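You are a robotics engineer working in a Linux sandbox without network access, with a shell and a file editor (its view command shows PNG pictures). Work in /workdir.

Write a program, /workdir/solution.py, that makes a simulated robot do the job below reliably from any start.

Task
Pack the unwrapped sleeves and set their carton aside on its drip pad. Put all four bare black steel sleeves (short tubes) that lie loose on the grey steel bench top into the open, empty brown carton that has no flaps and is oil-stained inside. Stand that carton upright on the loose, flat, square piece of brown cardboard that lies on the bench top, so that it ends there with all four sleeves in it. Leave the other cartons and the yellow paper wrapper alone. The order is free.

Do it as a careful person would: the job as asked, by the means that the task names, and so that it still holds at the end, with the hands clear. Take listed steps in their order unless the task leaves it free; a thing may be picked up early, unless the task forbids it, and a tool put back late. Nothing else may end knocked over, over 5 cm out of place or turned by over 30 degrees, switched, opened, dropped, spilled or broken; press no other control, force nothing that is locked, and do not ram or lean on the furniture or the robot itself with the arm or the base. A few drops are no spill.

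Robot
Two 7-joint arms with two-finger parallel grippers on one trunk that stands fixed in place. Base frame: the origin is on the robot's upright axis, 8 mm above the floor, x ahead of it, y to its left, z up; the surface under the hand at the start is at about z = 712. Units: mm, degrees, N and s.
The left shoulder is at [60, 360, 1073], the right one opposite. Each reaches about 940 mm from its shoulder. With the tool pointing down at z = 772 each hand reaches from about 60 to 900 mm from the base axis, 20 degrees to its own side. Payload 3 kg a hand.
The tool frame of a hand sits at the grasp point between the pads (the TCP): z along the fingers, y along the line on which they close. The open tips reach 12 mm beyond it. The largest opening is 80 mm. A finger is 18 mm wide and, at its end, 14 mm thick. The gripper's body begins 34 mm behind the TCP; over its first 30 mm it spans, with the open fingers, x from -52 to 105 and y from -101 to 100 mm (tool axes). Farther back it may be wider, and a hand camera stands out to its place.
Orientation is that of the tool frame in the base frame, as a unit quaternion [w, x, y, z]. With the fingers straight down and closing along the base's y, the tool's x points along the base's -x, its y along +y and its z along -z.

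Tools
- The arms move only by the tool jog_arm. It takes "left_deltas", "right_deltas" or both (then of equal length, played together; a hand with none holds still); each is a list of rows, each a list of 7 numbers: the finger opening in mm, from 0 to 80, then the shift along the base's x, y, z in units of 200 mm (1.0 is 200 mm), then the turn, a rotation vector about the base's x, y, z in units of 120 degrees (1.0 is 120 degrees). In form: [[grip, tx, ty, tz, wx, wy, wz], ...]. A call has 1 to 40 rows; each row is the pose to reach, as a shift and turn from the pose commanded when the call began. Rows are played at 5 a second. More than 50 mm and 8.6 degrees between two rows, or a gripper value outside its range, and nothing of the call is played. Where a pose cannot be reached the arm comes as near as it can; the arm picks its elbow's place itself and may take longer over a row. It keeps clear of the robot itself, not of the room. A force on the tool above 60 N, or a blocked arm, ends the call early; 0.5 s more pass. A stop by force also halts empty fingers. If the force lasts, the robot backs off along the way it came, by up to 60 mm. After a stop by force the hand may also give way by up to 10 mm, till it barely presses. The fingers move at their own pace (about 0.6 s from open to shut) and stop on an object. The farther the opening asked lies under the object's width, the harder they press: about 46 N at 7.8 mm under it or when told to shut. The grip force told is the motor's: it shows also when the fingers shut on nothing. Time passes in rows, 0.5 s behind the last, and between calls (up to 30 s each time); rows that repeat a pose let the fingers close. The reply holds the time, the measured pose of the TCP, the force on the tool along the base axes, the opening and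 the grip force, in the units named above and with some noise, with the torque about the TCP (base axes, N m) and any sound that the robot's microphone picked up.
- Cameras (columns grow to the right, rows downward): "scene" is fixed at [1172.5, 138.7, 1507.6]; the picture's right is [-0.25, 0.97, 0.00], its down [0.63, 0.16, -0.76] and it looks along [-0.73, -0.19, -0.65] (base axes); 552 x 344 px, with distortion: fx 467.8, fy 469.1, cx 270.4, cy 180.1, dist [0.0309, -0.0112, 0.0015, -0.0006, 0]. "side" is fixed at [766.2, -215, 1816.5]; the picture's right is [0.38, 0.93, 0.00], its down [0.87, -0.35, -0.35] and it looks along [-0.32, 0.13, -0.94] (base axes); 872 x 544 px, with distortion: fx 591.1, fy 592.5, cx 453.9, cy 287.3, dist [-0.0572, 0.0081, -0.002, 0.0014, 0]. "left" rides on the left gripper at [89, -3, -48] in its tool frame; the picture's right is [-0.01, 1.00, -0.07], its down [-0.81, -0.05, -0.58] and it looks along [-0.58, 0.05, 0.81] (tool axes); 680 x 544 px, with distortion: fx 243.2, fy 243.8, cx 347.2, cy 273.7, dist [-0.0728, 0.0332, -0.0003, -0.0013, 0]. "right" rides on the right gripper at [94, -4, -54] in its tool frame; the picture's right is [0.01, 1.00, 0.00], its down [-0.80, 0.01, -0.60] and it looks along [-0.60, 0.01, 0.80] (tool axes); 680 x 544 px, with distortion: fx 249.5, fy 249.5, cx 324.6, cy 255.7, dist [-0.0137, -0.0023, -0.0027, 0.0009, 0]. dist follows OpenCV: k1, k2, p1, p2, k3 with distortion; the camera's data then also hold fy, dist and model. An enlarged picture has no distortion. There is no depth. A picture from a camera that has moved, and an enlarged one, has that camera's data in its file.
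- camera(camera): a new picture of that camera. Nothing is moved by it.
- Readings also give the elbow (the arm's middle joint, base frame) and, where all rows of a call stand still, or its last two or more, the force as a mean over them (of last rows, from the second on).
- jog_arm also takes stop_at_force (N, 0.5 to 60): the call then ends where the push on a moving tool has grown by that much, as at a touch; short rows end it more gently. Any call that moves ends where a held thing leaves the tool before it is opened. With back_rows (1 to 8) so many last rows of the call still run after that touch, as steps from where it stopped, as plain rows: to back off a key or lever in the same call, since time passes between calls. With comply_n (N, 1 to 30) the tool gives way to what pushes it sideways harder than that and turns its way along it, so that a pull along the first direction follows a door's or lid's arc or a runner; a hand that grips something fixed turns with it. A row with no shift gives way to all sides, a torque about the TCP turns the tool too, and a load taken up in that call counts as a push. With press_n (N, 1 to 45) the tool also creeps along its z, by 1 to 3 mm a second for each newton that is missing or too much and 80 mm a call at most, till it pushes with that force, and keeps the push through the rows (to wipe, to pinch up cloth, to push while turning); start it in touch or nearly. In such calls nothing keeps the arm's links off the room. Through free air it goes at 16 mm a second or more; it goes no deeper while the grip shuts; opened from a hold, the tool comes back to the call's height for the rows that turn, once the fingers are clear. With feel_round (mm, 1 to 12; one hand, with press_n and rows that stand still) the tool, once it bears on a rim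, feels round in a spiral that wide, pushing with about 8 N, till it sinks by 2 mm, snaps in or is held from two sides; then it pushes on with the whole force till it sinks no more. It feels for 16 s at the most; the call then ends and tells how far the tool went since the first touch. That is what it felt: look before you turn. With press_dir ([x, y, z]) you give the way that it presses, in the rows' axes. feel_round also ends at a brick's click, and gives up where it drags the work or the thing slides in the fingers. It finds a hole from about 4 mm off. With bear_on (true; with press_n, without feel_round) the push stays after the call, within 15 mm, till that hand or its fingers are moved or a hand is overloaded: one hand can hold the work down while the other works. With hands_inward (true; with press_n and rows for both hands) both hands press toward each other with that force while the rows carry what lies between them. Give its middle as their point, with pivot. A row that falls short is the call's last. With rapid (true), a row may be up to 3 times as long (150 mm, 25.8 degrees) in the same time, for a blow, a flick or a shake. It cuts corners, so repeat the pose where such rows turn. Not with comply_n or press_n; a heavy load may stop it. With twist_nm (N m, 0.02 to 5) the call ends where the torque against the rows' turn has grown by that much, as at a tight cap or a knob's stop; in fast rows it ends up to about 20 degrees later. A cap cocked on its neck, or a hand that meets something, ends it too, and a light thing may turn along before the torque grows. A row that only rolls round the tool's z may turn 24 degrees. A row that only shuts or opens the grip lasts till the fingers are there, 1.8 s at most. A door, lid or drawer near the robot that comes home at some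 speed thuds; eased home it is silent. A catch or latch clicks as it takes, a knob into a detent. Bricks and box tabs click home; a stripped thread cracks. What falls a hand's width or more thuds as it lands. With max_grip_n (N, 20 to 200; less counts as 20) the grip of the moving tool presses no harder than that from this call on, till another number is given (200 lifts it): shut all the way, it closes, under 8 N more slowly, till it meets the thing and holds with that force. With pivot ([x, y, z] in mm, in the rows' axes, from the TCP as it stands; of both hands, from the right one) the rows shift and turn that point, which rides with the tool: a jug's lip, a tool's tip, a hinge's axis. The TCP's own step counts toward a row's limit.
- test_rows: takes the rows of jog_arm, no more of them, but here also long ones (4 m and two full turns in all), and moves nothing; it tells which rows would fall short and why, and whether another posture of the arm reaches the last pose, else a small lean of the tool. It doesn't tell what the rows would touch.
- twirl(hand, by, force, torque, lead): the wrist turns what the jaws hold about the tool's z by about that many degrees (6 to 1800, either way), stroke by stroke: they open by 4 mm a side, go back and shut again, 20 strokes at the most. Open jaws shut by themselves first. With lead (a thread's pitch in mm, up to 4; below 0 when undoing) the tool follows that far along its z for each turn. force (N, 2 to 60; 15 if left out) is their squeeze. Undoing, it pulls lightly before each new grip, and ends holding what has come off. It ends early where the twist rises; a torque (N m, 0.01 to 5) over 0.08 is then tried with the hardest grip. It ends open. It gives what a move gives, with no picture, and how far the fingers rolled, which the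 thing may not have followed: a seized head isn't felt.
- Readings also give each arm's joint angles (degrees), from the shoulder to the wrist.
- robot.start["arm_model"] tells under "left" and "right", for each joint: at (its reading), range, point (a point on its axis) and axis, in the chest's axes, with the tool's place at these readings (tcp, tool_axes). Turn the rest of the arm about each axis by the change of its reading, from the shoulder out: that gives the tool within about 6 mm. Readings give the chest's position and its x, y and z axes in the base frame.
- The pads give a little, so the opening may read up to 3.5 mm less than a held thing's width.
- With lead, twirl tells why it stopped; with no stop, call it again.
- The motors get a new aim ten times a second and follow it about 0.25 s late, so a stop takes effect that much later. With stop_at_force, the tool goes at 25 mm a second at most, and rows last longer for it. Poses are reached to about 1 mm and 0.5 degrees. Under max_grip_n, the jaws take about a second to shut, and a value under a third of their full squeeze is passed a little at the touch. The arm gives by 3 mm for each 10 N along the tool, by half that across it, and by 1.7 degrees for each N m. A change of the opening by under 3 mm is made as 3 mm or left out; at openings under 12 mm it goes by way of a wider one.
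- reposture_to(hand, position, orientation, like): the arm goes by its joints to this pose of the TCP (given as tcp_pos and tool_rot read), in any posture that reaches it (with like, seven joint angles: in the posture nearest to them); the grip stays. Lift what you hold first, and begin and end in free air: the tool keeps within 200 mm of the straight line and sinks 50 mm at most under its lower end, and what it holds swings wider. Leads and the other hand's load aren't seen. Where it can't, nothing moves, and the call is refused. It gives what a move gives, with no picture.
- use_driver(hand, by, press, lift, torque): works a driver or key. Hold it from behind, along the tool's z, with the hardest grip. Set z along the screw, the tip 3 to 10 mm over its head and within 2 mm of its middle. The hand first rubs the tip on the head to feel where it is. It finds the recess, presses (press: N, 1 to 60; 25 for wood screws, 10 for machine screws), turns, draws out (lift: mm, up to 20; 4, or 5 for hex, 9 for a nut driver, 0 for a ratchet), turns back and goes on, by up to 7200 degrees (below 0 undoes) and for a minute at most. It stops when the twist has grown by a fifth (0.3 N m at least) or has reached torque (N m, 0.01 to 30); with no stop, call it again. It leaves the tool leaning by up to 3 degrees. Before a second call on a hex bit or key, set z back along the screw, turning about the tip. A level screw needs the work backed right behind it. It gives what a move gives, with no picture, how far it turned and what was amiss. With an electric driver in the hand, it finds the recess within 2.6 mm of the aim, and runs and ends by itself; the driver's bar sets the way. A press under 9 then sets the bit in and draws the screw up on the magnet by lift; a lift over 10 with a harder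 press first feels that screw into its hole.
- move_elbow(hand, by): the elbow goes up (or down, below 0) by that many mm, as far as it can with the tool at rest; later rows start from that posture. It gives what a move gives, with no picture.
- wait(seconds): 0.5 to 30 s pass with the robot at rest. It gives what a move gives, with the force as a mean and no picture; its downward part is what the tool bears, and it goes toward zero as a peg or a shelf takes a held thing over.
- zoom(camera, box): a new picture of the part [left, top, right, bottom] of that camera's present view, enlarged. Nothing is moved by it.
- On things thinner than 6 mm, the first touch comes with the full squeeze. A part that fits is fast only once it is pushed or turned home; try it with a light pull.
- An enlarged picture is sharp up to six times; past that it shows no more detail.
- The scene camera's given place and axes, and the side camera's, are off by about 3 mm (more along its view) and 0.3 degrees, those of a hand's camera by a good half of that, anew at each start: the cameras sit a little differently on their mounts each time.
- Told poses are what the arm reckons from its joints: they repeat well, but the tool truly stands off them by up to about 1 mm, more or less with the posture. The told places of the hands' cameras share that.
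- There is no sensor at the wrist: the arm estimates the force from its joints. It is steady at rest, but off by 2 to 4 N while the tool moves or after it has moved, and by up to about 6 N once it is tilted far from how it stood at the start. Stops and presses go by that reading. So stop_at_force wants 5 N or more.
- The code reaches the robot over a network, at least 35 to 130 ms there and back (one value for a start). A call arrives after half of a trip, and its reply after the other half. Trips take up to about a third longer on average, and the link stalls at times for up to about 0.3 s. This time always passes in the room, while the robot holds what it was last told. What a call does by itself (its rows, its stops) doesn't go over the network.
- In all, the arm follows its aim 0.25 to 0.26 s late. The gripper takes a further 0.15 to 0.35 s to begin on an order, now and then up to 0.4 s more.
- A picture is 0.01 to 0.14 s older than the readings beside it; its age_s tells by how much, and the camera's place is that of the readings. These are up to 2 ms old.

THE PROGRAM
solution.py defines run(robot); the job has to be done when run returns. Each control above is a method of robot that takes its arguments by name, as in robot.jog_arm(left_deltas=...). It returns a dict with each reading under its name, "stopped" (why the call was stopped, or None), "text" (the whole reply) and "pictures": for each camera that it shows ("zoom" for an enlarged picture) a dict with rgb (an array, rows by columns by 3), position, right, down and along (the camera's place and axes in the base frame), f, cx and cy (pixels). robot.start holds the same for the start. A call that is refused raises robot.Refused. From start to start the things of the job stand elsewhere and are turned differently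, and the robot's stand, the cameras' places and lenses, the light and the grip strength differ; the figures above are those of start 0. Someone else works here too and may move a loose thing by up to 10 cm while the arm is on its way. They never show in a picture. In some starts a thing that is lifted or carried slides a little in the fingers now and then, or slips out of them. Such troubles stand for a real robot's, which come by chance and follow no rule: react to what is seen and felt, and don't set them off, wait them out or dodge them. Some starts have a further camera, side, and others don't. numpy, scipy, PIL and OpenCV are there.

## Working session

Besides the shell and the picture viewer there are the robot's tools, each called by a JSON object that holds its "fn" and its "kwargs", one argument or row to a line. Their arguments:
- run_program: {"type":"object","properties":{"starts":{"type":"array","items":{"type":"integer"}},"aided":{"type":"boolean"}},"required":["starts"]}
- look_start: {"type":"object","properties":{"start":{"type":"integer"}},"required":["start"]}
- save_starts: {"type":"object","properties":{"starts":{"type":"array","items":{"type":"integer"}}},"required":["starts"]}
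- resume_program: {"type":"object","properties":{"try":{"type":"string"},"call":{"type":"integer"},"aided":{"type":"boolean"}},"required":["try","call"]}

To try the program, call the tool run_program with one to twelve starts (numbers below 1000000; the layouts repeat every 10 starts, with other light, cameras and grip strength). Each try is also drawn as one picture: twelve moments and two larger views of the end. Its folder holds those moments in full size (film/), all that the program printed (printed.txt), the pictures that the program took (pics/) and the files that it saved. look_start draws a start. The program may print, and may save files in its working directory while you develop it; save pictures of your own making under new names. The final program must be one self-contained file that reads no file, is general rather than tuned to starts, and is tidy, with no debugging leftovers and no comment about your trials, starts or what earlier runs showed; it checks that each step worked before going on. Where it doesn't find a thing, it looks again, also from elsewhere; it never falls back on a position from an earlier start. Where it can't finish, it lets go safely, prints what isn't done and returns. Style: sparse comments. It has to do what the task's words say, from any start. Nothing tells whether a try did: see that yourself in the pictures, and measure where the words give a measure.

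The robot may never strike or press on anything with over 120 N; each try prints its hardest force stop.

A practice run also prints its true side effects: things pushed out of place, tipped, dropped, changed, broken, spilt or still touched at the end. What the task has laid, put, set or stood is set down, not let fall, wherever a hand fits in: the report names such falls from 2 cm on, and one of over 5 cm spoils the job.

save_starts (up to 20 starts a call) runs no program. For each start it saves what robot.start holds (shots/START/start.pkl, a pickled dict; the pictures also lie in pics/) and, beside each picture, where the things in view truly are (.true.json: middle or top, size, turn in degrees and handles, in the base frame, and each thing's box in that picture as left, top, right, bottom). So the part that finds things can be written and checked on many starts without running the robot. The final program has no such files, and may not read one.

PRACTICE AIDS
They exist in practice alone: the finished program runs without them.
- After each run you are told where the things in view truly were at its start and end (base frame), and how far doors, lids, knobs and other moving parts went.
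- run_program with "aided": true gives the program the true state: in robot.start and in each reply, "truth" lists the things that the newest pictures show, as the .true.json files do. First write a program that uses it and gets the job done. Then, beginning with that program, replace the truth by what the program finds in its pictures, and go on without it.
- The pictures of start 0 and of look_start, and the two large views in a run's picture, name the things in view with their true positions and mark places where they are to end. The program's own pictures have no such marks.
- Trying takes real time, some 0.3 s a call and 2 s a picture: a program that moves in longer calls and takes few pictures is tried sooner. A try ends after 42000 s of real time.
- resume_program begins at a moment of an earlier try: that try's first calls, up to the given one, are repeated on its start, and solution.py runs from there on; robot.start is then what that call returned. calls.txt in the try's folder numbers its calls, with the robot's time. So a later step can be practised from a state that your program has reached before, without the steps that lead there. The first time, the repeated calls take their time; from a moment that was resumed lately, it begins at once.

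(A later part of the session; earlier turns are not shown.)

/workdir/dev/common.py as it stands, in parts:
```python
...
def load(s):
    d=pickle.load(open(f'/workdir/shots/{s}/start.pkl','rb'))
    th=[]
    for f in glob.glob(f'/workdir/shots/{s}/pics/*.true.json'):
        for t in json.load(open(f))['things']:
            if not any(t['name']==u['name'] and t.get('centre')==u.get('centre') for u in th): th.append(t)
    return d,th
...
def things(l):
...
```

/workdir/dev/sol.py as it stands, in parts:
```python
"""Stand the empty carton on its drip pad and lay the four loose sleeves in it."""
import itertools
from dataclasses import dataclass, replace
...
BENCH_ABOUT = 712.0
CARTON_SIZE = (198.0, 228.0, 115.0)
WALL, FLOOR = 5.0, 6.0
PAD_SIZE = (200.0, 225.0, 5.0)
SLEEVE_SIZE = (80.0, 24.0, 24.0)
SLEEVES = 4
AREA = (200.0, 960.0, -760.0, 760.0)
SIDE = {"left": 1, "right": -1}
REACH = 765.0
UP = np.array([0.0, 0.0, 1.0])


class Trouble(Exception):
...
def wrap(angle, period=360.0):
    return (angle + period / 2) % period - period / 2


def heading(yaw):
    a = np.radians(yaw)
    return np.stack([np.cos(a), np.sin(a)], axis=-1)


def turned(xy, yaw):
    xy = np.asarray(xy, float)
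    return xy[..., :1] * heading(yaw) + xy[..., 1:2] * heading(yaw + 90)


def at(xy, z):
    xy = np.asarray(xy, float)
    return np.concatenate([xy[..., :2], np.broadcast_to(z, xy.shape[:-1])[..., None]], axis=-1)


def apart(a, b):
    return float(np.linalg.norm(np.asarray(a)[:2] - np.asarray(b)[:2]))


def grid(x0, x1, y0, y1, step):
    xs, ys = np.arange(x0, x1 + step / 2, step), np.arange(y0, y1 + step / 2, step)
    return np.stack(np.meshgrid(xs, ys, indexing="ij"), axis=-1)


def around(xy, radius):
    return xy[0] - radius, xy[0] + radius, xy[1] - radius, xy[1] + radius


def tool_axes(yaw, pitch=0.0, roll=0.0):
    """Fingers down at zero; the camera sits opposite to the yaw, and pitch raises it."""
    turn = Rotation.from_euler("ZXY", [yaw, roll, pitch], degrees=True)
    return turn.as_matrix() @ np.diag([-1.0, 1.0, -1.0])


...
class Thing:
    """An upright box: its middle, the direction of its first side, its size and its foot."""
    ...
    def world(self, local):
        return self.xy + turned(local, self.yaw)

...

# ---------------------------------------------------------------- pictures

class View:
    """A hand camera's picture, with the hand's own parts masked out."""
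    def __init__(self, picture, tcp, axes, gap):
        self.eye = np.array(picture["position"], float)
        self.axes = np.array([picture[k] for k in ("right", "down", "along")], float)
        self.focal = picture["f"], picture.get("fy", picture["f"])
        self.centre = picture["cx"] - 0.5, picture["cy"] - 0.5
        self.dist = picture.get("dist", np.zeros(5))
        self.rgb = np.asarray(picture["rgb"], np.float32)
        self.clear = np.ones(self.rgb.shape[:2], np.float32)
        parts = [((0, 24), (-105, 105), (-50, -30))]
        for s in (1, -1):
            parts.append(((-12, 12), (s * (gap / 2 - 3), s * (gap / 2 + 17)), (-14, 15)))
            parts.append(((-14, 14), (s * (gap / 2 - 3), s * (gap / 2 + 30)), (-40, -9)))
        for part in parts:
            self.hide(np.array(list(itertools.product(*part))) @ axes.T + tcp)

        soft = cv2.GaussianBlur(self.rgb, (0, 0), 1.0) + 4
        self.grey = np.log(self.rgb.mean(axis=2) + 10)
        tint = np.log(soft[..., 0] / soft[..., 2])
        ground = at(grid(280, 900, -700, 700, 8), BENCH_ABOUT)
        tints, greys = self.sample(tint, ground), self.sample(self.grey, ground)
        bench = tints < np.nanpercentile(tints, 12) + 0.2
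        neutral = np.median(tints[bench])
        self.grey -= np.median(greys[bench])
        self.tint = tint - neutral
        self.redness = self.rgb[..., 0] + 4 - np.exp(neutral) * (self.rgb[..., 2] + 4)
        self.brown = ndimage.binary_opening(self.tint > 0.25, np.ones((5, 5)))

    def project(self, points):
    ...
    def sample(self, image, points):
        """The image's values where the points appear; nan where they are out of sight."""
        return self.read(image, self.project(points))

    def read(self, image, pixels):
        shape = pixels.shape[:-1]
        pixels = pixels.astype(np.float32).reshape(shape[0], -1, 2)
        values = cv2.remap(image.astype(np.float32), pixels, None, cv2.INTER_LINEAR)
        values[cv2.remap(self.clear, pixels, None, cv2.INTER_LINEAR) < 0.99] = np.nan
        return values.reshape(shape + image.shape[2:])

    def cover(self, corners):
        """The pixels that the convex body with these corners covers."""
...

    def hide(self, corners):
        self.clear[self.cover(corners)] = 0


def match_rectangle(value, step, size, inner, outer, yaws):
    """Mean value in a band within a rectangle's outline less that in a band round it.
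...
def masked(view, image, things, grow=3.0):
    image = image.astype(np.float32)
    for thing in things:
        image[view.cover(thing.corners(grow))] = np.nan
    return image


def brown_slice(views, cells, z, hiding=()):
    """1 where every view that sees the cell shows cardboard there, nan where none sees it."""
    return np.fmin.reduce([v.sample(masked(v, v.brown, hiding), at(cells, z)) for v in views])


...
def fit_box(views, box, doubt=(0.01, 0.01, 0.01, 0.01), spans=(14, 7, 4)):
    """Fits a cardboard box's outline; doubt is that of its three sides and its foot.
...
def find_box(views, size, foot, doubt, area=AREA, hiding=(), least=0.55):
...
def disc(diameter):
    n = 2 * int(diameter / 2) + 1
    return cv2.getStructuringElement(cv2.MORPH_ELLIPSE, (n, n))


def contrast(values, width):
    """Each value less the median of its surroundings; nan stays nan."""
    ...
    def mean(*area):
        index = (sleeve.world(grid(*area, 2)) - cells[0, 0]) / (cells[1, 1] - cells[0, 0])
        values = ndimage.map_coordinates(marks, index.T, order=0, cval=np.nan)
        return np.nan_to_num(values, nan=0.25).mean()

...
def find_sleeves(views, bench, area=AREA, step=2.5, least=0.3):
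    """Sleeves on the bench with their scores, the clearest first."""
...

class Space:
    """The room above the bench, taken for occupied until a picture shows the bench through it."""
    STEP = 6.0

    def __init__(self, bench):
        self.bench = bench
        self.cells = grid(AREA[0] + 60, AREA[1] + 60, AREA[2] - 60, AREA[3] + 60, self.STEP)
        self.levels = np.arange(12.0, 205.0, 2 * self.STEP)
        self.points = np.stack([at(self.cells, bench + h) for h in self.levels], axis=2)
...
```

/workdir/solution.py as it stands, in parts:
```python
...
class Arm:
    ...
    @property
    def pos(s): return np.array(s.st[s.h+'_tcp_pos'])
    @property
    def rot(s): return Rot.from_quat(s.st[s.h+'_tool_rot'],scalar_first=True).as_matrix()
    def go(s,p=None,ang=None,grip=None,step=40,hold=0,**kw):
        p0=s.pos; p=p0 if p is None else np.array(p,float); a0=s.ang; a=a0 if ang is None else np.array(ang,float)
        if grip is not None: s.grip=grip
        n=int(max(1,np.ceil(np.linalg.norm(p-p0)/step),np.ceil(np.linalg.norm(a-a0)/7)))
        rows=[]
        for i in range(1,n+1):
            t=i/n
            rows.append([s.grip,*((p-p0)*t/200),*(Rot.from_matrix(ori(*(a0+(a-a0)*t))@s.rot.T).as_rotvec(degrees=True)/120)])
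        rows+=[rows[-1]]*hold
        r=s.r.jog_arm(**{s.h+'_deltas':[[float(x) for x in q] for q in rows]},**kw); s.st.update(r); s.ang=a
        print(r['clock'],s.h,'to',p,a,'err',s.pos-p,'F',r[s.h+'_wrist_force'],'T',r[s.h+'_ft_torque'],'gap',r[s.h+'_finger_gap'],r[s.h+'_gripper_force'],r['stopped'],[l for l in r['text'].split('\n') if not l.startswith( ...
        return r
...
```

View /workdir/dev/v.png

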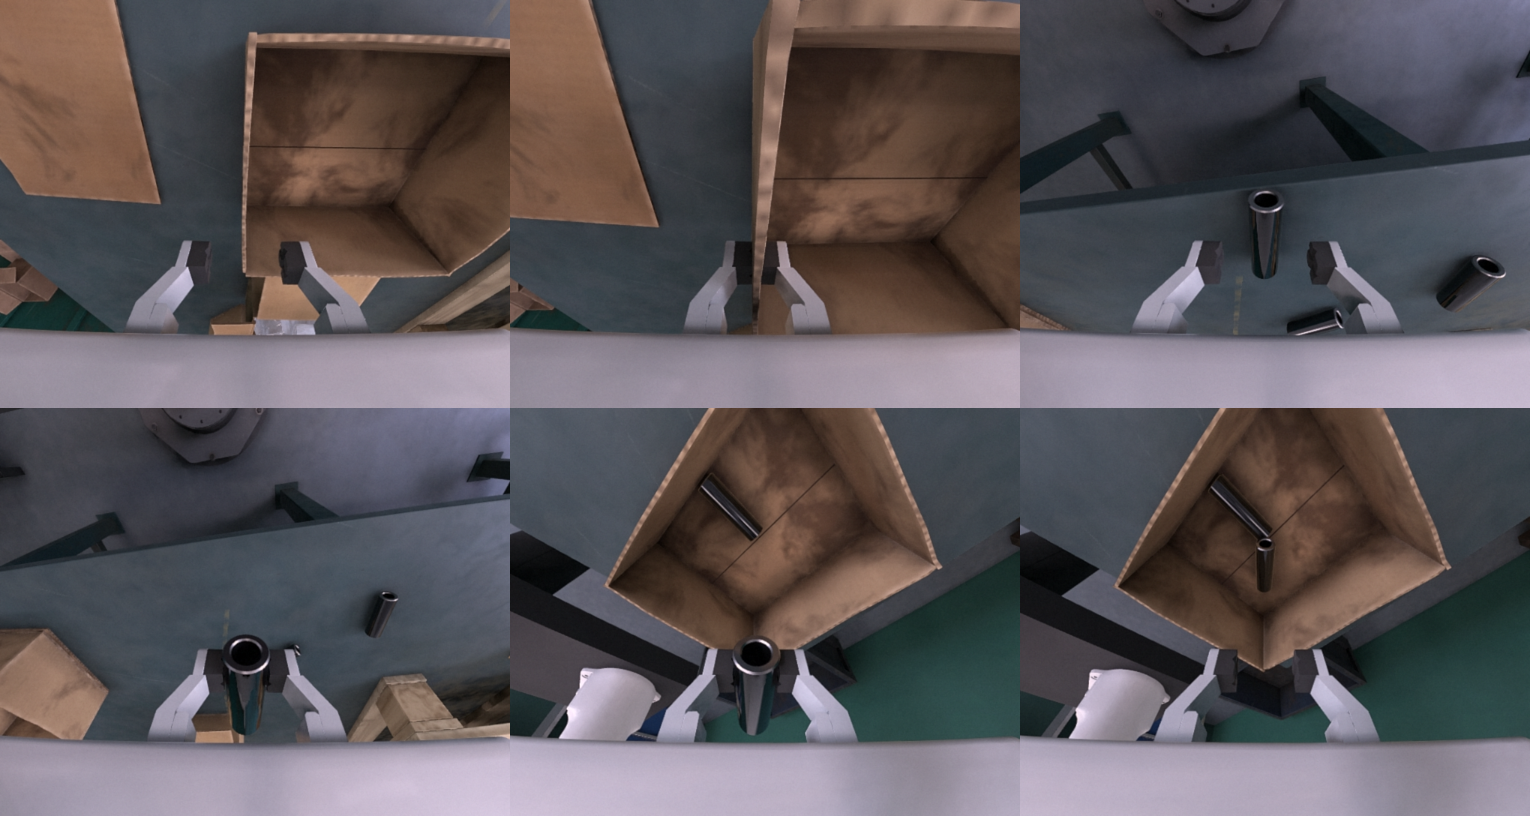

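```bash
cd /workdir/dev; grep -o "stopped in row 13.*" ../runs/003_start0/printed.txt | cut -c1-420; python3 - <<'E'
s=open('p0_head.py').read()
s=s.replace("WALL, FLOOR = 5.0, 6.0","WALL, FLOOR = 4.0, 6.0").replace("AREA = (200.0, 960.0, -760.0, 760.0)","AREA = (210.0, 930.0, -720.0, 720.0)").replace('''SIDE = {"left": 1, "right": -1}
REACH = 765.0
''','''TRAVEL = 205.0
TIP = 12.0
''')
open('p0_head.py','w').write(s)
s=open('p1_view.py').read()
s=s.replace("""        self.eye = np""","""        self.tcp, self.tool = tcp, axes
        self.eye = np""")
open('p1_view.py','w').write(s)
s=open('p3_sleeve.py').read()
s=s[:s.index('class Space')]+'''def find_packed(view, carton):
    """Sleeves on the carton's floor, seen from above."""
    cells = grid(*around(carton.xy, 160), 1.0)
    points = at(cells, carton.foot + FLOOR + SLEEVE_SIZE[2] / 2)
    opening = view.cover(at(carton.outline(-WALL - 2), carton.top))
    hidden = ~(view.sample(opening, points) > 0.5) | (carton.outside(cells) > 5)
    redness = np.log(np.maximum(cv2.GaussianBlur(view.redness, (0, 0), 1.0), 0) + 8)
    pale, dull = (-contrast(np.where(hidden, np.nan, view.sample(image, points)), 110)
                  for image in (view.tint, redness))
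    marks = np.nan_to_num(np.clip((dull + 2 * pale - 0.35) / 0.5, 0, 1))
    marks = np.where(hidden, np.nan, cv2.morphologyEx(marks, cv2.MORPH_CLOSE, disc(5)))
    found = []
    while len(found) < SLEEVES:
        score, yaw = match_rectangle(marks, 1.0, (83, 23), (-12, 0), (0, 8), np.arange(0, 180, 3))
        best = np.unravel_index(np.argmax(score), score.shape)
        if score[best] < 0.35:
            break
        found.append(Thing(cells[best], float(yaw[best]), SLEEVE_SIZE, carton.foot + FLOOR))
        marks[found[-1].outside(cells) < 1] = 0
    return found


def find_held(view):
    """The held sleeve's offset from the fingers, away from the camera, and its slant."""
    length, radius = SLEEVE_SIZE[0] / 2, SLEEVE_SIZE[1] / 2
    contour = []
    for a in np.arange(0, 360, 20):
        out = np.array([0, *heading(a)])
        contour += [((length, 0, 0) + out * r, out) for r in (radius, radius * 2 / 3)]
        if out[2] < -0.1:
            contour.append(((-length, 0, 0) + out * radius, 2 * out))
    contour = np.array([[point + 0.8 * s * out for s in (1, -1)] for point, out in contour])
    shifts = grid(-42, 42, -6, 14, 1.0).reshape(-1, 2)
    image = cv2.GaussianBlur(view.grey, (0, 0), 0.8)
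    best = (-1.0, 0.0, 0.0)
    for slant in range(-30, 31, 3):
        local = contour + np.insert(shifts * (-1, 1), 1, 0, axis=1)[:, None, None]
        turn = view.tool @ Rotation.from_euler("y", slant, degrees=True).as_matrix()
        pixels = view.project(local @ turn.T + view.tcp).astype(np.float32)
        outer, inner = (cv2.remap(image, np.ascontiguousarray(pixels[:, :, k]), None, cv2.INTER_LINEAR)
                        for k in (0, 1))
        score = np.minimum(np.abs(outer - inner), 0.6).mean(axis=1) * (1 - abs(slant) / 300)
        best = max(best, (score.max(), shifts[np.argmax(score), 0], slant))
    return best


class Space:
    """What stands on the bench: room that looks solid in some picture and empty in none."""
    STEP = 6.0

    def __init__(self, bench):
        self.bench = bench
        self.cells = grid(AREA[0] + 60, AREA[1] + 60, AREA[2] - 60, AREA[3] + 60, self.STEP)
        self.points = np.stack([at(self.cells, bench + h) for h in range(6, 170, 12)], axis=2)
        self.solid = np.zeros(self.points.shape[:3], bool)
        self.empty = np.zeros_like(self.solid)
        self.distance = None

    def carve(self, view, carton, pad):
        solid = cv2.morphologyEx((view.brown | (view.grey > 0.7)).astype(np.uint8),
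                                 cv2.MORPH_OPEN, disc(9)) | view.brown
        solid[view.cover(pad.corners(8))] = 0
        seen = view.sample(masked(view, solid, [carton], 6), self.points)
        self.solid |= seen > 0.5
        self.empty |= seen < 0.5
        before = np.linalg.norm(self.cells - view.eye[:2], axis=-1) < apart(carton.xy, view.eye) - 60
        self.empty |= ((view.sample(view.cover(carton.corners(6)), self.points) > 0.5)
                       & (before[..., None] | (self.points[..., 2] > carton.top)))
        self.empty[(carton.outside(self.cells) < 12) | (pad.outside(self.cells) < 8)] = True
        self.distance = None

    def heights(self):
        full = self.solid & ~self.empty
        full &= full[..., :9].any(axis=2, keepdims=True)
        heights = 12 * np.logical_or.accumulate(full[..., ::-1], axis=2).sum(axis=2)
        return ndimage.grey_closing(ndimage.grey_opening(heights, 3), 3)

    def clearance(self, points):
        """How far the points are from whatever stands on the bench, the job's own things aside."""
        if self.distance is None:
            free = np.arange(0, 330, self.STEP) >= self.heights()[..., None]
            outside, inside = (ndimage.distance_transform_edt(mask) for mask in (free, ~free))
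            self.distance = self.STEP * np.where(free, outside - 0.5, 0.5 - inside)
        index = (points - (*self.cells[0, 0], self.bench + self.STEP / 2)) / self.STEP
        return ndimage.map_coordinates(self.distance, np.moveaxis(index, -1, 0), order=1,
                                       mode="nearest")


'''
open('p3_sleeve.py','w').write(s)
E
cat > p4_arm.py <<'E'
# ---------------------------------------------------------------- arms

def block(x, y, z, spacing=14):
    axes = [np.linspace(a, b, 2 + int(abs(b - a) / spacing)) for a, b in (x, y, z)]
    points = np.stack(np.meshgrid(*axes, indexing="ij"), axis=-1)
    shell = np.ones(points.shape[:3], bool)
    shell[1:-1, 1:-1, 1:-1] = False
    return points[shell]


BODY = np.vstack([block((-19, 19), (-101, 101), (-100, -34)),
                  block((-52, -25), (-16, 16), (-88, -45)),
                  block((75, 108), (-14, 14), (-80, -45)),
                  block((-42, 42), (-42, 88), (-150, -102), 25),
                  block((-55, 55), (-55, 55), (-260, -165), 30)])
BODY_OUTLINE = np.array([(x, s * y) for s in (1, -1) for x, y in
                         ((52, 15), (19, 97), (10, 101.5), (-10, 101.5), (-19, 97), (-108, 13))])


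def fingers(gap):
    return np.vstack([block((-9, 9), (s * gap / 2, s * (gap / 2 + thick)), z, 10)
                      for s in (1, -1) for thick, z in ((14, (-10, TIP)), (25, (-34, -20)))])


@dataclass(eq=False)
class Pose:
    pos: np.ndarray
    yaw: float
    pitch: float = 0.0
    roll: float = 0.0

    @property
    def angles(self):
        return np.array([self.yaw, self.pitch, self.roll], float)

    @property
    def axes(self):
        return tool_axes(*self.angles)

    def level(self, z):
        return replace(self, pos=at(self.pos, z))

    def raised(self, dz):
        return self.level(self.pos[2] + dz)

    def place(self, points):
        return points @ self.axes.T + self.pos

    def towards(self, other, share):
        return Pose(self.pos + share * (other.pos - self.pos),
                    *(self.angles + share * (other.angles - self.angles)))


class Arm:
    def __init__(self, robot, name, readings):
        self.robot, self.name, self.readings = robot, name, readings
        self.shoulder = np.add(readings["arm_model"][name]["point"][0], readings["chest position"])
        self.side = np.sign(self.shoulder[1])
        self.grip = 80.0
        self.pose = self.measured()

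    @property
    def gap(self):
        return self.readings[self.name + "_finger_gap"]

    def measured(self):
        pos = np.array(self.readings[self.name + "_tcp_pos"], float)
        w, x, y, z = self.readings[self.name + "_tool_rot"]
        turn = Rotation.from_quat([x, y, z, w]) * Rotation.from_matrix(tool_axes(0)).inv()
        yaw, roll, pitch = turn.as_euler("ZXY", degrees=True)
        return self.unwound(Pose(pos, yaw, pitch, roll))

    def middle_yaw(self, pos):
        dx, dy = pos[:2] - self.shoulder[:2]
        return np.degrees(np.arctan2(dy, dx)) - 45 * self.side

    def unwound(self, pose, limit=180):
        """The same pose, its yaw counted within the wrist's range."""
        middle = self.middle_yaw(pose.pos)
        return replace(pose, yaw=middle + np.clip(wrap(pose.yaw - middle), -limit, limit))

    def stretch(self, pose):
        z = pose.axes[:, 2]
        line = self.shoulder - (pose.pos - 207 * z)
        return np.hypot(line @ z, np.linalg.norm(np.cross(line, z)) - 88)

    def reaches(self, pose):
        return 235 < self.stretch(pose) < 695 and abs(pose.yaw - self.middle_yaw(pose.pos)) < 159

    def row(self, pose):
        turn = Rotation.from_matrix(pose.axes @ self.pose.axes.T).as_rotvec(degrees=True)
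        return [float(v) for v in (self.grip, *(pose.pos - self.pose.pos) / 200, *turn / 120)]

    def path(self, poses, step, turn):
        path = [self.pose]
        for pose in poses:
            last = path[-1]
            n = 1 + int(max(np.linalg.norm(pose.pos - last.pos) / step,
                            np.abs(pose.angles - last.angles).sum() / turn))
            path += [last.towards(pose, (i + 1) / n) for i in range(n)]
        return path[1:]

    def can_follow(self, *poses):
        rows = [self.row(pose) for pose in self.path(poses, 150, 35)]
        try:
            reply = self.robot.test_rows(**{self.name + "_deltas": rows})
        except self.robot.Refused:
            return False
        return self.name + " hand would fall short" not in reply

    def play(self, path, **options):
        reply = self.robot.jog_arm(**{self.name + "_deltas": [self.row(p) for p in path]}, **options)
        self.readings.update(reply)
        now = self.measured()
        miss = max(np.linalg.norm(now.pos - path[-1].pos), 2 * np.abs(now.angles - path[-1].angles).max())
        self.pose = now if reply["stopped"] or miss > 4 else path[-1]
        return not reply["stopped"] and miss < 10

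    def move(self, *poses, speed=200.0, feel=None):
        """Goes through the poses; False if it was stopped, as at a touch of feel newtons."""
        path = self.path(poses, speed / 5, 7.5)
        options = {"stop_at_force": feel} if feel else {}
        return all(self.play(path[i:i + 40], **options) for i in range(0, len(path), 40))

    def touch_down(self, z):
        """Lowers the hand till it meets something at about z; returns by how much it stays above."""
        if self.pose.pos[2] < z + 8 or self.move(self.pose.level(z + 7), feel=8):
            self.move(self.pose.level(z - 9), speed=10, feel=6)
        return self.pose.pos[2] - z

    def set_grip(self, opening, force=200):
        self.grip = opening
        self.play([self.pose] * 3, max_grip_n=force)
        return self.gap

    def travel(self, goal, height, speed=200.0):
        """Up to the height, across and down."""
        legs = [pose.level(height) for pose in (self.pose, goal) if pose.pos[2] < height - 1]
        return self.move(*legs, goal, speed=speed)

    def viewpoint(self, eye, yaw, pitch=0.0):
        """A pose within reach that brings the camera about to eye."""
        pose = Pose(eye - tool_axes(yaw, pitch) @ (88, 0, -52), yaw, pitch)
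        outward = at(pose.pos - self.shoulder, 0) / apart(pose.pos, self.shoulder)
        for _ in range(40):
            stretch = self.stretch(self.unwound(pose, 155))
            pose.pos = pose.pos + 10 * outward * (int(stretch < 280) - int(stretch > 680))
        return self.unwound(pose, 155)

    def look(self):
        picture = self.robot.camera(camera=self.name)["pictures"][self.name]
        return View(picture, self.pose.pos, self.pose.axes, self.gap)


E
cat > p5_plan.py <<'E'
# ---------------------------------------------------------------- planning

@dataclass(eq=False)
class Grasp:
    arm: Arm
    pose: Pose
    offset: float
    opening: float
    clearance: float
    merit: float


@dataclass(eq=False)
class Slot:
    entry: Pose
    pose: Pose
    offset: float

    def sleeve(self, floor):
        xy = self.pose.pos[:2] + self.offset * heading(self.pose.yaw)
        return Thing(xy, self.pose.yaw, SLEEVE_SIZE, floor)


def distance_to(thing, points):
    side, above = thing.outside(points), points[..., 2] - thing.top
    return np.where((side > 0) & (above > 0), np.hypot(side, above), np.maximum(side, above))


def rectangle_gaps(a, b):
    """The gap between each rectangle of a and each of b; a set is (middles, yaws, half sides)."""
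    def along_axes(a, b):
        offset = np.abs(turned(b[0][None] - a[0][:, None], -a[1][:, None]))
        turn = np.abs(heading(b[1][None] - a[1][:, None]))
        extent = np.stack([turn @ b[2], turn[..., ::-1] @ b[2]], axis=-1)
        return (offset - extent - a[2]).max(axis=-1)

    return np.maximum(along_axes(a, b), along_axes(b, a).T)


def carton_slots(arm, carton, offsets):
    """Where the hand fits into the carton: it enters midway and then shifts towards the walls."""
    slots = []
    for angle, offset in itertools.product(range(0, 360, 5), offsets):
        held = Thing(np.array([offset, 0.0]), 0.0, SLEEVE_SIZE, 0.0)
        outline = turned(np.vstack([BODY_OUTLINE, held.outline(2)]), angle)
        room = carton.half - WALL - 3.5
        low, high = -room - outline.min(axis=0), room - outline.max(axis=0)
        poses = [arm.unwound(Pose(at(carton.world(xy), carton.top), carton.yaw + angle))
                 for xy in [(low + high) / 2, *itertools.product(*zip(low, high))]]
        if (high - low).min() > 6 and arm.reaches(poses[0].level(carton.foot)):
            slots += [Slot(poses[0], pose, offset) for pose in poses[1:]]
    return slots


def choose_slot(arm, carton, packed, held=None):
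    """The next sleeve's place, chosen so that it and those still to come keep the widest gaps."""
    later = carton_slots(arm, carton, (25, 12, -25))
    slots = later + (carton_slots(arm, carton, [held]) if held is not None else [])
    first = range(len(later), len(slots)) if held is not None else range(len(slots))
    if not first:
        return None
    yaws, tcps = np.array([s.pose.yaw for s in slots]), np.array([s.pose.pos[:2] for s in slots])
    lying = [slot.sleeve(0.0) for slot in slots] + packed
    half = np.array(SLEEVE_SIZE[:2]) / 2
    lying = np.array([s.xy for s in lying]), np.array([s.yaw for s in lying]), half
    gaps = np.minimum(rectangle_gaps(lying, (lying[0][:len(slots)], yaws, half)),
                      rectangle_gaps(lying, (tcps, yaws, np.array([10.0, 30.0]))))
    room = gaps[len(slots):].min(axis=0, initial=15.0)

    def leaves_room(i, count, gap):
        if room[i] < gap or count == 0:
            return room[i] >= gap
        free = np.flatnonzero((room >= gap) & (gaps[i] >= gap))
        follows = (gaps[np.ix_(free, free)] >= gap).astype(np.float32)
        return (len(free), follows.any(), ((follows @ follows) * follows).any())[count - 1]

    order = sorted(first, key=lambda i: (slots[i].offset < 0, abs(yaws[i] - arm.pose.yaw)))
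    for count in range(SLEEVES - len(packed) - 1, -1, -1):
        best, gap = None, 0.0
        for i in order:
            handicap = 2.0 * (held is None and slots[i].offset < 0)
            while leaves_room(i, count, gap + handicap):
                best, gap = slots[i], gap + 1
        if best:
            return best
    return slots[max(first, key=lambda i: room[i])]


def carton_routes(carton, goal, space):
    """For both ways round, the carton's path to the goal that keeps farthest from other things."""
    rim = block(*[(-h, h) for h in carton.half], (0, 0), 20)[:, :2]
    rim = np.unique(rim[(np.abs(rim) > carton.half - 1).any(axis=1)], axis=0)
    backs = [np.zeros(2)] + [r * heading(a) for r in (40, 80) for a in range(0, 360, 30)]
    for turn in (wrap(goal.yaw - carton.yaw), wrap(goal.yaw + 180 - carton.yaw)):
        options = []
        for back, (begin, end) in itertools.product(backs, ((0, 1), (0.6, 1), (0, 0.5), (1, 1))):
            start = carton.xy + back
            stops = np.array([(*carton.xy, 0), (*start, 0), (*start + begin * (goal.xy - start), 0),
                              (*start + end * (goal.xy - start), turn), (*goal.xy, turn)])
            cost = 0.0
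            for a, b in zip(stops, stops[1:]):
                way = np.linspace(a, b, 10)
                points = way[:, None, :2] + turned(rim[None], carton.yaw + way[:, 2:])
                free = np.minimum(space.clearance(at(points, carton.foot + 40)), points[..., 0] - AREA[0])
                crowding = np.mean(np.maximum(30 - free.min(axis=1), 0) ** 2)
                cost += (apart(a, b) + 2.6 * abs(a[2] - b[2])) * (1 + crowding / 40)
            options.append((cost, stops))
        yield min(options, key=lambda option: option[0])


E
cat > p6_job.py <<'E'
# ---------------------------------------------------------------- the job

class Job:
    def __init__(self, robot):
        readings = dict(robot.start)
        self.arms = [Arm(robot, name, readings) for name in ("left", "right")]
        self.bench = BENCH_ABOUT
        self.carton = self.pad = self.space = self.packer = self.firm = None
        self.loose, self.packed, self.dismissed = [], [], []
        self.inspected = False

    @property
    def travel_height(self):
        return self.bench + TRAVEL

    def park(self, arm):
        rest = Pose(np.array([380.0, 470.0 * arm.side, self.bench + 380]), 0.0)
        if np.linalg.norm(arm.pose.pos - rest.pos) > 30:
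            arm.travel(rest, self.travel_height)

    def go(self, arm, pose, speed=200.0):
        for other in self.arms:
            if other is not arm:
                self.park(other)
        return arm.travel(pose, self.travel_height, speed)

    def look_from(self, arm, xy, height, yaw, pitch=0.0):
        if arm.grip > 0:
            arm.grip = 80.0
        self.go(arm, arm.viewpoint(at(xy, self.bench + height), yaw, pitch))
        return arm.look()

    def nearest_arm(self, xy):
        return min(self.arms, key=lambda arm: abs(apart(xy, arm.shoulder) - 480))

    def carve(self, views):
        for view in views:
            self.space.carve(view, self.carton, self.pad)

    # ---- finding things

    def overview(self, stations):
        views = []
        for arm in self.arms:
            views += [self.look_from(arm, (x, y * arm.side), height, -yaw * arm.side, 15)
                      for x, y, height, yaw in stations]
        return views

    def survey(self):
        views = []
        for stations in STATIONS:
            views += self.overview(stations)
            for some in (views, views[-2 * len(stations):]):
                carton = find_box(some, CARTON_SIZE, BENCH_ABOUT, (4, 4, 3, 20))
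                pad = carton and find_box(some, PAD_SIZE, carton.foot, (4, 4, 0.01, 4), hiding=[carton])
                if pad:
                    return self.adopt(some, carton, pad)
        raise Trouble("the carton and its pad were not both found")

    def adopt(self, views, carton, pad):
        self.bench = (carton.foot + pad.foot) / 2
        self.carton, self.pad = replace(carton, foot=self.bench), replace(pad, foot=self.bench)
        self.packer = min(self.arms, key=lambda arm: apart(pad.xy, arm.shoulder))
        self.space = Space(self.bench)
        self.note_sleeves(views)
        self.firm = replace(self.carton)

    def note_sleeves(self, views):
        self.carve(views)
        self.loose = []
        for _, sleeve in find_sleeves(views, self.bench):
            if self.plausible(sleeve) and all(apart(sleeve.xy, xy) > 25 for xy in self.dismissed):
                self.loose.append(sleeve)

    def plausible(self, sleeve):
        return (self.carton.outside(sleeve.xy) > 0
                and self.space.clearance(at([sleeve.xy], sleeve.top))[0] > -25)

    def search(self):
        for stations in STATIONS:
            self.note_sleeves(self.overview(stations))
            if self.loose:
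                return
        raise Trouble("no further sleeve was found")

    def refit_carton(self, views, guess):
        doubt = (0.01, 0.01, 0.01, 2)
        carton = (fit_box(views, guess, doubt)
                  or find_box(views, guess.size, guess.foot, doubt, around(guess.xy, 330)))
        if carton:
            self.carton = replace(carton, size=guess.size, foot=guess.foot,
                                  yaw=guess.yaw + wrap(carton.yaw - guess.yaw, 180))
        return bool(carton)

    def find_carton(self):
        guess = self.carton
        view = self.look_from(self.packer, guess.xy - (60, 0), 480, 0, 20)
        if not (self.refit_carton([view], guess)
                or any(self.refit_carton(self.overview(s), guess) for s in STATIONS)):
            raise Trouble("the carton was lost from sight")

    def corner_views(self):
        arm, carton = self.packer, self.carton
        corners = carton.outline(60)
        pair = min((corners[::2], corners[1::2]), key=lambda p: max(apart(c, arm.shoulder) for c in p))
        return [self.look_from(arm, xy, 350, np.degrees(np.arctan2(*(carton.xy - xy)[::-1])))
                for xy in pair]

    def inspect(self):
        """Looks at the carton from two opposite corners, to see how it stands to the pad."""
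        views = self.corner_views()
        if not self.refit_carton(views, self.carton):
            self.find_carton()
            views = self.corner_views()
        self.track_pad(views)
        on_pad = self.pad.outside(self.carton.xy) < 0
        self.carton.foot = self.pad.top if on_pad else self.bench
        self.carve(views)
        self.inspected = True

    def track_pad(self, views):
        """Keeps the pad's place unless bench shows there, or cardboard shows beside the carton."""
        cells = grid(*around(self.pad.xy, 300), 4)
        seen = brown_slice(views, cells, self.pad.top, [self.carton])
        outside = self.pad.outside(cells)
        lost = np.sum((seen < 0.5) & (outside < -6))
        strays = np.sum((seen > 0.5) & (outside > 8) & (outside < 24))
        if lost + strays < 25:
            return
        open_views = [view.without(self.carton.corners(3)) for view in views]
        pad = match_pad(open_views, cells, seen, self.pad)
        if pad:
            self.pad = pad

    def seated(self, slack):
        return (apart(self.carton.xy, self.pad.xy) < slack
                and abs(wrap(self.carton.yaw - self.pad.yaw, 180)) < slack / 2)

    # ---- the carton

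    def pinch_pose(self, carton, wall, hand_turn):
        xy = carton.world(heading(wall) * (carton.half - WALL / 2))
        return Pose(at(xy, carton.top - 24), carton.yaw + wall + hand_turn)

    def plan_carry(self, goal):
        arm, carton, plans = self.packer, self.carton, []
        for cost, stops in carton_routes(carton, goal, self.space):
            for wall, hand_turn in itertools.product((0, 90, 180, 270), (90, -90)):
                start = self.pinch_pose(carton, wall, hand_turn)
                hand_turn += arm.unwound(start).yaw - start.yaw
                poses = self.carry_poses(stops, wall, hand_turn)
                if all(arm.reaches(pose) and pose.pos[0] > AREA[0] + 60 for pose in poses):
                    free = min(self.space.clearance(pose.place(BODY)).min() for pose in poses[::2])
                    plans.append((cost + 40 * max(25 - free, 0) + 120 * (wall % 180 > 0),
                                  stops, wall, hand_turn, poses))
        for _, stops, wall, hand_turn, poses in sorted(plans, key=lambda plan: plan[0]):
            if arm.can_follow(poses[0].level(self.travel_height), *poses[::4], poses[-1]):
                return stops, wall, hand_turn
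        raise Trouble("the carton cannot be carried to its place")

    def carry_poses(self, stops, wall, hand_turn):
        return [self.pinch_pose(box, wall, hand_turn) for box in self.carton_way(stops)]

    def carton_way(self, stops):
        way = [stops[0]]
        for a, b in zip(stops, stops[1:]):
            steps = int(np.ceil((apart(a, b) + 3 * abs(a[2] - b[2])) / 22))
            way += list(np.linspace(a, b, steps + 1)[1:])
        return [replace(self.carton, xy=w[:2], yaw=self.carton.yaw + w[2]) for w in way]

    def move_carton(self, goal, surface):
        """Pinches a wall and stands the carton at the goal; the result is inspected."""
        arm, before = self.packer, self.carton
        stops, wall, hand_turn = self.plan_carry(goal)
        arm.grip = 50.0
        self.go(arm, self.pinch_pose(before, wall, hand_turn).raised(135))
        if not self.refit_carton([arm.look()], before) or apart(before.xy, self.carton.xy) > 12:
            return self.inspect()
        stops[0, :2] = self.carton.xy
        stops[3:, 2] += before.yaw - self.carton.yaw
        way, poses = self.carton_way(stops), self.carry_poses(stops, wall, hand_turn)
        over_sleeve = any(box.outside(s.outline()).min() < 20 for box in way for s in self.loose)
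        lift = self.bench + (44 if over_sleeve else 30) - self.carton.foot
        if (arm.move(poses[0].raised(50)) and arm.move(poses[0], feel=8)
                and 1.5 < arm.set_grip(0.0, 45 if self.packed else 30) < 9):
            arm.move(poses[0].raised(lift), speed=50)
            carried = arm.gap > 1.5 and arm.move(*[p.raised(lift) for p in poses[1:]], speed=125)
            if arm.gap > 1.5:
                arm.touch_down(poses[0].pos[2] - self.carton.foot + (surface if carried else self.bench))
            nearest = int(np.argmin([apart(p.pos, arm.pose.pos) + abs(p.yaw - arm.pose.yaw) for p in poses]))
            self.carton = replace(way[nearest], foot=surface if carried else self.bench)
        arm.set_grip(30.0)
        arm.move(arm.pose.raised(60), speed=80)
        self.inspect()

    # ---- the sleeves

    def clearance(self, pose, opening, sleeve=None):
        body, tips = pose.place(BODY), pose.place(fingers(opening))
        points = np.vstack([body, tips])
        others = [distance_to(s, points).min() + 14 for s in self.loose[:SLEEVES]
                  if s is not sleeve and apart(s.xy, pose.pos) < 170]
        return min(self.space.clearance(points).min(), distance_to(self.carton, points).min(),
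                   body[:, 2].min() - self.bench + 4, *others)

    def grasps(self, sleeve, arms, offsets, pitches=(0,), rolls=(0,), skews=(0,)):
        """Ways to take the sleeve, the best first; skewed jaws turn it as they shut."""
        found = []
        for flip, offset, pitch, roll, skew, play in itertools.product(
                (0, 180), offsets, pitches, rolls, skews, (26, 12)):
            cos, sin = heading(abs(skew))
            opening = min((SLEEVE_SIZE[1] + 18 * sin) / cos + play, 80.0)
            yaw = sleeve.yaw + flip
            pose = Pose(at(sleeve.xy - offset * heading(yaw), 0.0), yaw + skew, pitch, roll)
            pose = pose.level(self.bench - pose.place(fingers(opening))[:, 2].min())
            able = [arm for arm in arms if arm.reaches(arm.unwound(pose))]
            free = self.clearance(pose, opening, sleeve) if able else 0.0
            merit = (min(free, 28) + 0.1 * play - 0.05 * abs(offset) - 0.08 * abs(pitch)
                     - 0.4 * abs(roll) - 0.2 * abs(skew))
            for arm in able:
                unwound = arm.unwound(pose)
                effort = abs(unwound.yaw - arm.pose.yaw) / 200 + abs(arm.stretch(pose) - 450) / 200
                found.append(Grasp(arm, unwound, offset, opening, free, merit - effort))
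        return sorted(found, key=lambda grasp: -grasp.merit)

    def feasible(self, grasps, least):
        for grasp in [g for g in grasps if g.clearance > least][:12]:
            if grasp.arm.can_follow(grasp.pose.level(self.travel_height), grasp.pose):
                return grasp
        return None

    def plan_grasp(self, sleeve, slot):
        """A grasp and whether it suits the slot; any other serves to lay the sleeve out anew."""
        grasp = self.feasible(self.grasps(sleeve, [self.packer], [slot.offset]), 18)
        if grasp:
            return grasp, True
        return (self.feasible(self.grasps(sleeve, self.arms, (0, 12, -12)), 25)
                or self.feasible(self.grasps(sleeve, self.arms, (0, 25, -25), (0, -12, 20, 35, 50),
                                             (0,), (0, 18, -18, 36, -36, 52, -52)), 4)), False

    def sighted(self, view, sleeve, radius):
        """The sleeve as this picture shows it, if it lies within radius of where it was."""
        others = [s for s in self.loose[:SLEEVES] if s is not sleeve]
        found = [s for _, s in find_sleeves([view], self.bench, around(sleeve.xy, radius + 70), 1.0, 0.45)
                 if apart(s.xy, sleeve.xy) < radius and self.plausible(s)
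                 and all(apart(s.xy, other.xy) > 15 for other in others)]
        return min(found, key=lambda s: apart(s.xy, sleeve.xy), default=None)

    def examine(self, sleeve, arm, yaw):
        """Measures the sleeve from close above; where it is gone, looks for it from higher up."""
        for height in (250, 420, 250):
            view = self.look_from(arm, sleeve.xy - 0.22 * height * heading(yaw), height, yaw, 8)
            seen = self.sighted(view, sleeve, 140)
            if seen:
                close = apart(seen.xy, sleeve.xy) < 25 and height < 300
                sleeve.xy, sleeve.yaw = seen.xy, seen.yaw
                if close:
                    self.carve([view])
                    return True
            elif height > 300:
                break
        return False

    def scout(self, sleeve):
        """Looks straight down past the edges of whatever stands close to the sleeve."""
        ring = sleeve.xy + 130 * heading(np.arange(0, 360, 15))
        free = self.space.clearance(at(ring, self.bench + 90))
        if free.min() < 5:
            toward = 15 * np.argmin(free)
            arm = self.nearest_arm(sleeve.xy)
            self.carve([self.look_from(arm, sleeve.xy + 170 * heading(angle), 400, angle + 180, 15)
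                        for angle in (toward - 45, toward + 45)])

    def pick(self, sleeve, grasp):
        arm, pose = grasp.arm, grasp.pose
        arm.grip = max(grasp.opening, 60.0)
        if not self.go(arm, pose.level(self.travel_height)):
            return False
        if arm.move(pose.raised(75), speed=120, feel=10 if grasp.clearance < 25 else None):
            seen = self.sighted(arm.look(), sleeve, 10)
            arm.grip = grasp.opening
            if seen and abs(wrap(seen.yaw - sleeve.yaw, 180)) < 12 and abs(arm.touch_down(pose.pos[2])) < 7:
                arm.move(arm.pose.raised(1.5))
                if self.holds(arm, arm.set_grip(0.0)):
                    self.loose.remove(sleeve)
                    return True
                arm.set_grip(grasp.opening)
        arm.move(arm.pose.level(self.travel_height))
        return False

    @staticmethod
    def holds(arm, gap=None):
        return arm.grip == 0 and 0.7 < arm.gap / SLEEVE_SIZE[1] < 1.3

    def lost(self, arm, offset):
        """The sleeve has left the fingers: it is looked for below them."""
        self.loose.insert(0, Slot(arm.pose, arm.pose, offset).sleeve(self.bench))
        arm.move(arm.pose.level(max(self.travel_height, arm.pose.pos[2])), speed=100)
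        arm.set_grip(80.0)
        if self.carton.outside(arm.pose.pos) < 80:
            count = len(self.packed)
            self.look_inside()
            if len(self.packed) > count:
                self.loose.pop(0)

    def free_spot(self):
        """An open place on the bench that both hands reach."""
        cells = self.firm.world(grid(-160, 160, -160, 160, 20)).reshape(-1, 2)
        room = [self.space.clearance(at(cells, self.bench + 50)), self.carton.outside(cells),
                cells[:, 0] - max(self.firm.outline()[:, 0].min() - 80, AREA[0] + 60)]
        room += [s.outside(cells) + 90 for s in self.loose[:SLEEVES]]
        room += [850 - np.linalg.norm(cells - arm.shoulder[:2], axis=1) for arm in self.arms]
        merit = np.minimum(np.min(room, axis=0), 160) - 0.1 * np.linalg.norm(cells - self.firm.xy, axis=1)
        return cells[np.argmax(merit)]

    def lay_out(self, grasp):
        arm = grasp.arm
        spot = self.free_spot()
        poses = [arm.unwound(replace(grasp.pose, yaw=yaw,
                                     pos=at(spot - grasp.offset * heading(yaw), grasp.pose.pos[2])))
                 for yaw in grasp.pose.yaw + np.arange(0, 360, 15)]
        poses.sort(key=lambda p: abs(p.yaw - grasp.pose.yaw) + 1.2 * abs(p.yaw - arm.middle_yaw(p.pos))
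                   - 20 * min(self.clearance(p, 40), 25))
        above = arm.pose.level(self.travel_height)
        pose = next((p for p in poses if arm.reaches(p)
                     and arm.can_follow(above, p.level(self.travel_height), p)), grasp.pose)
        low = [p.raised(45) for p in arm.path([pose], 25, 10)]
        height = low[0].pos[2] if min(self.clearance(p, 24) for p in low) > 25 else self.travel_height
        arm.travel(pose.raised(25), height, 150)
        if self.holds(arm):
            arm.touch_down(pose.pos[2])
        if not self.holds(arm):
            return self.lost(arm, grasp.offset)
        arm.set_grip(40.0)
        self.loose.insert(0, Slot(arm.pose, arm.pose, grasp.offset).sleeve(self.bench))
        arm.move(arm.pose.raised(40), speed=80)

    def note_packed(self, view, expected=()):
        self.packed = [next((e for e in expected if apart(e.xy, s.xy) < 4
                             and abs(wrap(e.yaw - s.yaw, 180)) < 6), s)
                       for s in find_packed(view, self.carton)]

    def look_inside(self, expected=()):
        arm = self.packer
        for _ in range(3):
            before, yaw = self.carton, arm.pose.yaw
            view = self.look_from(arm, before.xy - 55 * heading(yaw), 330, yaw, 12)
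            if not self.refit_carton([view], before):
                self.find_carton()
            elif apart(before.xy, self.carton.xy) < 20:
                return self.note_packed(view, expected)

    def pack(self, grasp, slot):
        """Lowers the held sleeve to the carton's floor; False if it is still in the hand."""
        arm, offset = self.packer, grasp.offset
        for attempt in range(4):
            before = self.carton
            self.go(arm, slot.entry.raised(100), 150)
            if not self.holds(arm):
                break
            view = arm.look()
            _, seen_offset, slant = find_held(view)
            if abs(seen_offset - offset) > 7:
                offset = grasp.offset = seen_offset
            view = view.without(Slot(arm.pose, arm.pose, offset).sleeve(arm.pose.pos[2] - 17).corners(5))
            if not self.refit_carton([view], before):
                self.find_carton()
            if apart(before.xy, self.carton.xy) > 15:
                self.look_inside()
            elif attempt:
                self.note_packed(view)
            slot = choose_slot(arm, self.carton, self.packed, offset)
            if slot is None:
                break
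            self.inspected = False
            floor = self.carton.foot + FLOOR
            inside = slot.entry.level(floor + 52)
            high = np.inf
            if (self.go(arm, slot.entry.raised(90), 150) and arm.move(inside, feel=8)
                    and arm.move(slot.pose.level(floor + 48), feel=8)):
                high = arm.touch_down(floor + TIP + 1.5)
            done = self.holds(arm) and high < (15 if attempt < 2 else 32)
            if done:
                arm.set_grip(30.0)
            if arm.pose.pos[2] < inside.pos[2]:
                arm.move(arm.pose.level(inside.pos[2]), inside, speed=60)
            arm.move(arm.pose.level(self.travel_height), speed=120)
            if done:
                self.look_inside(self.packed + [slot.sleeve(floor)])
                return True
        if self.holds(arm):
            return False
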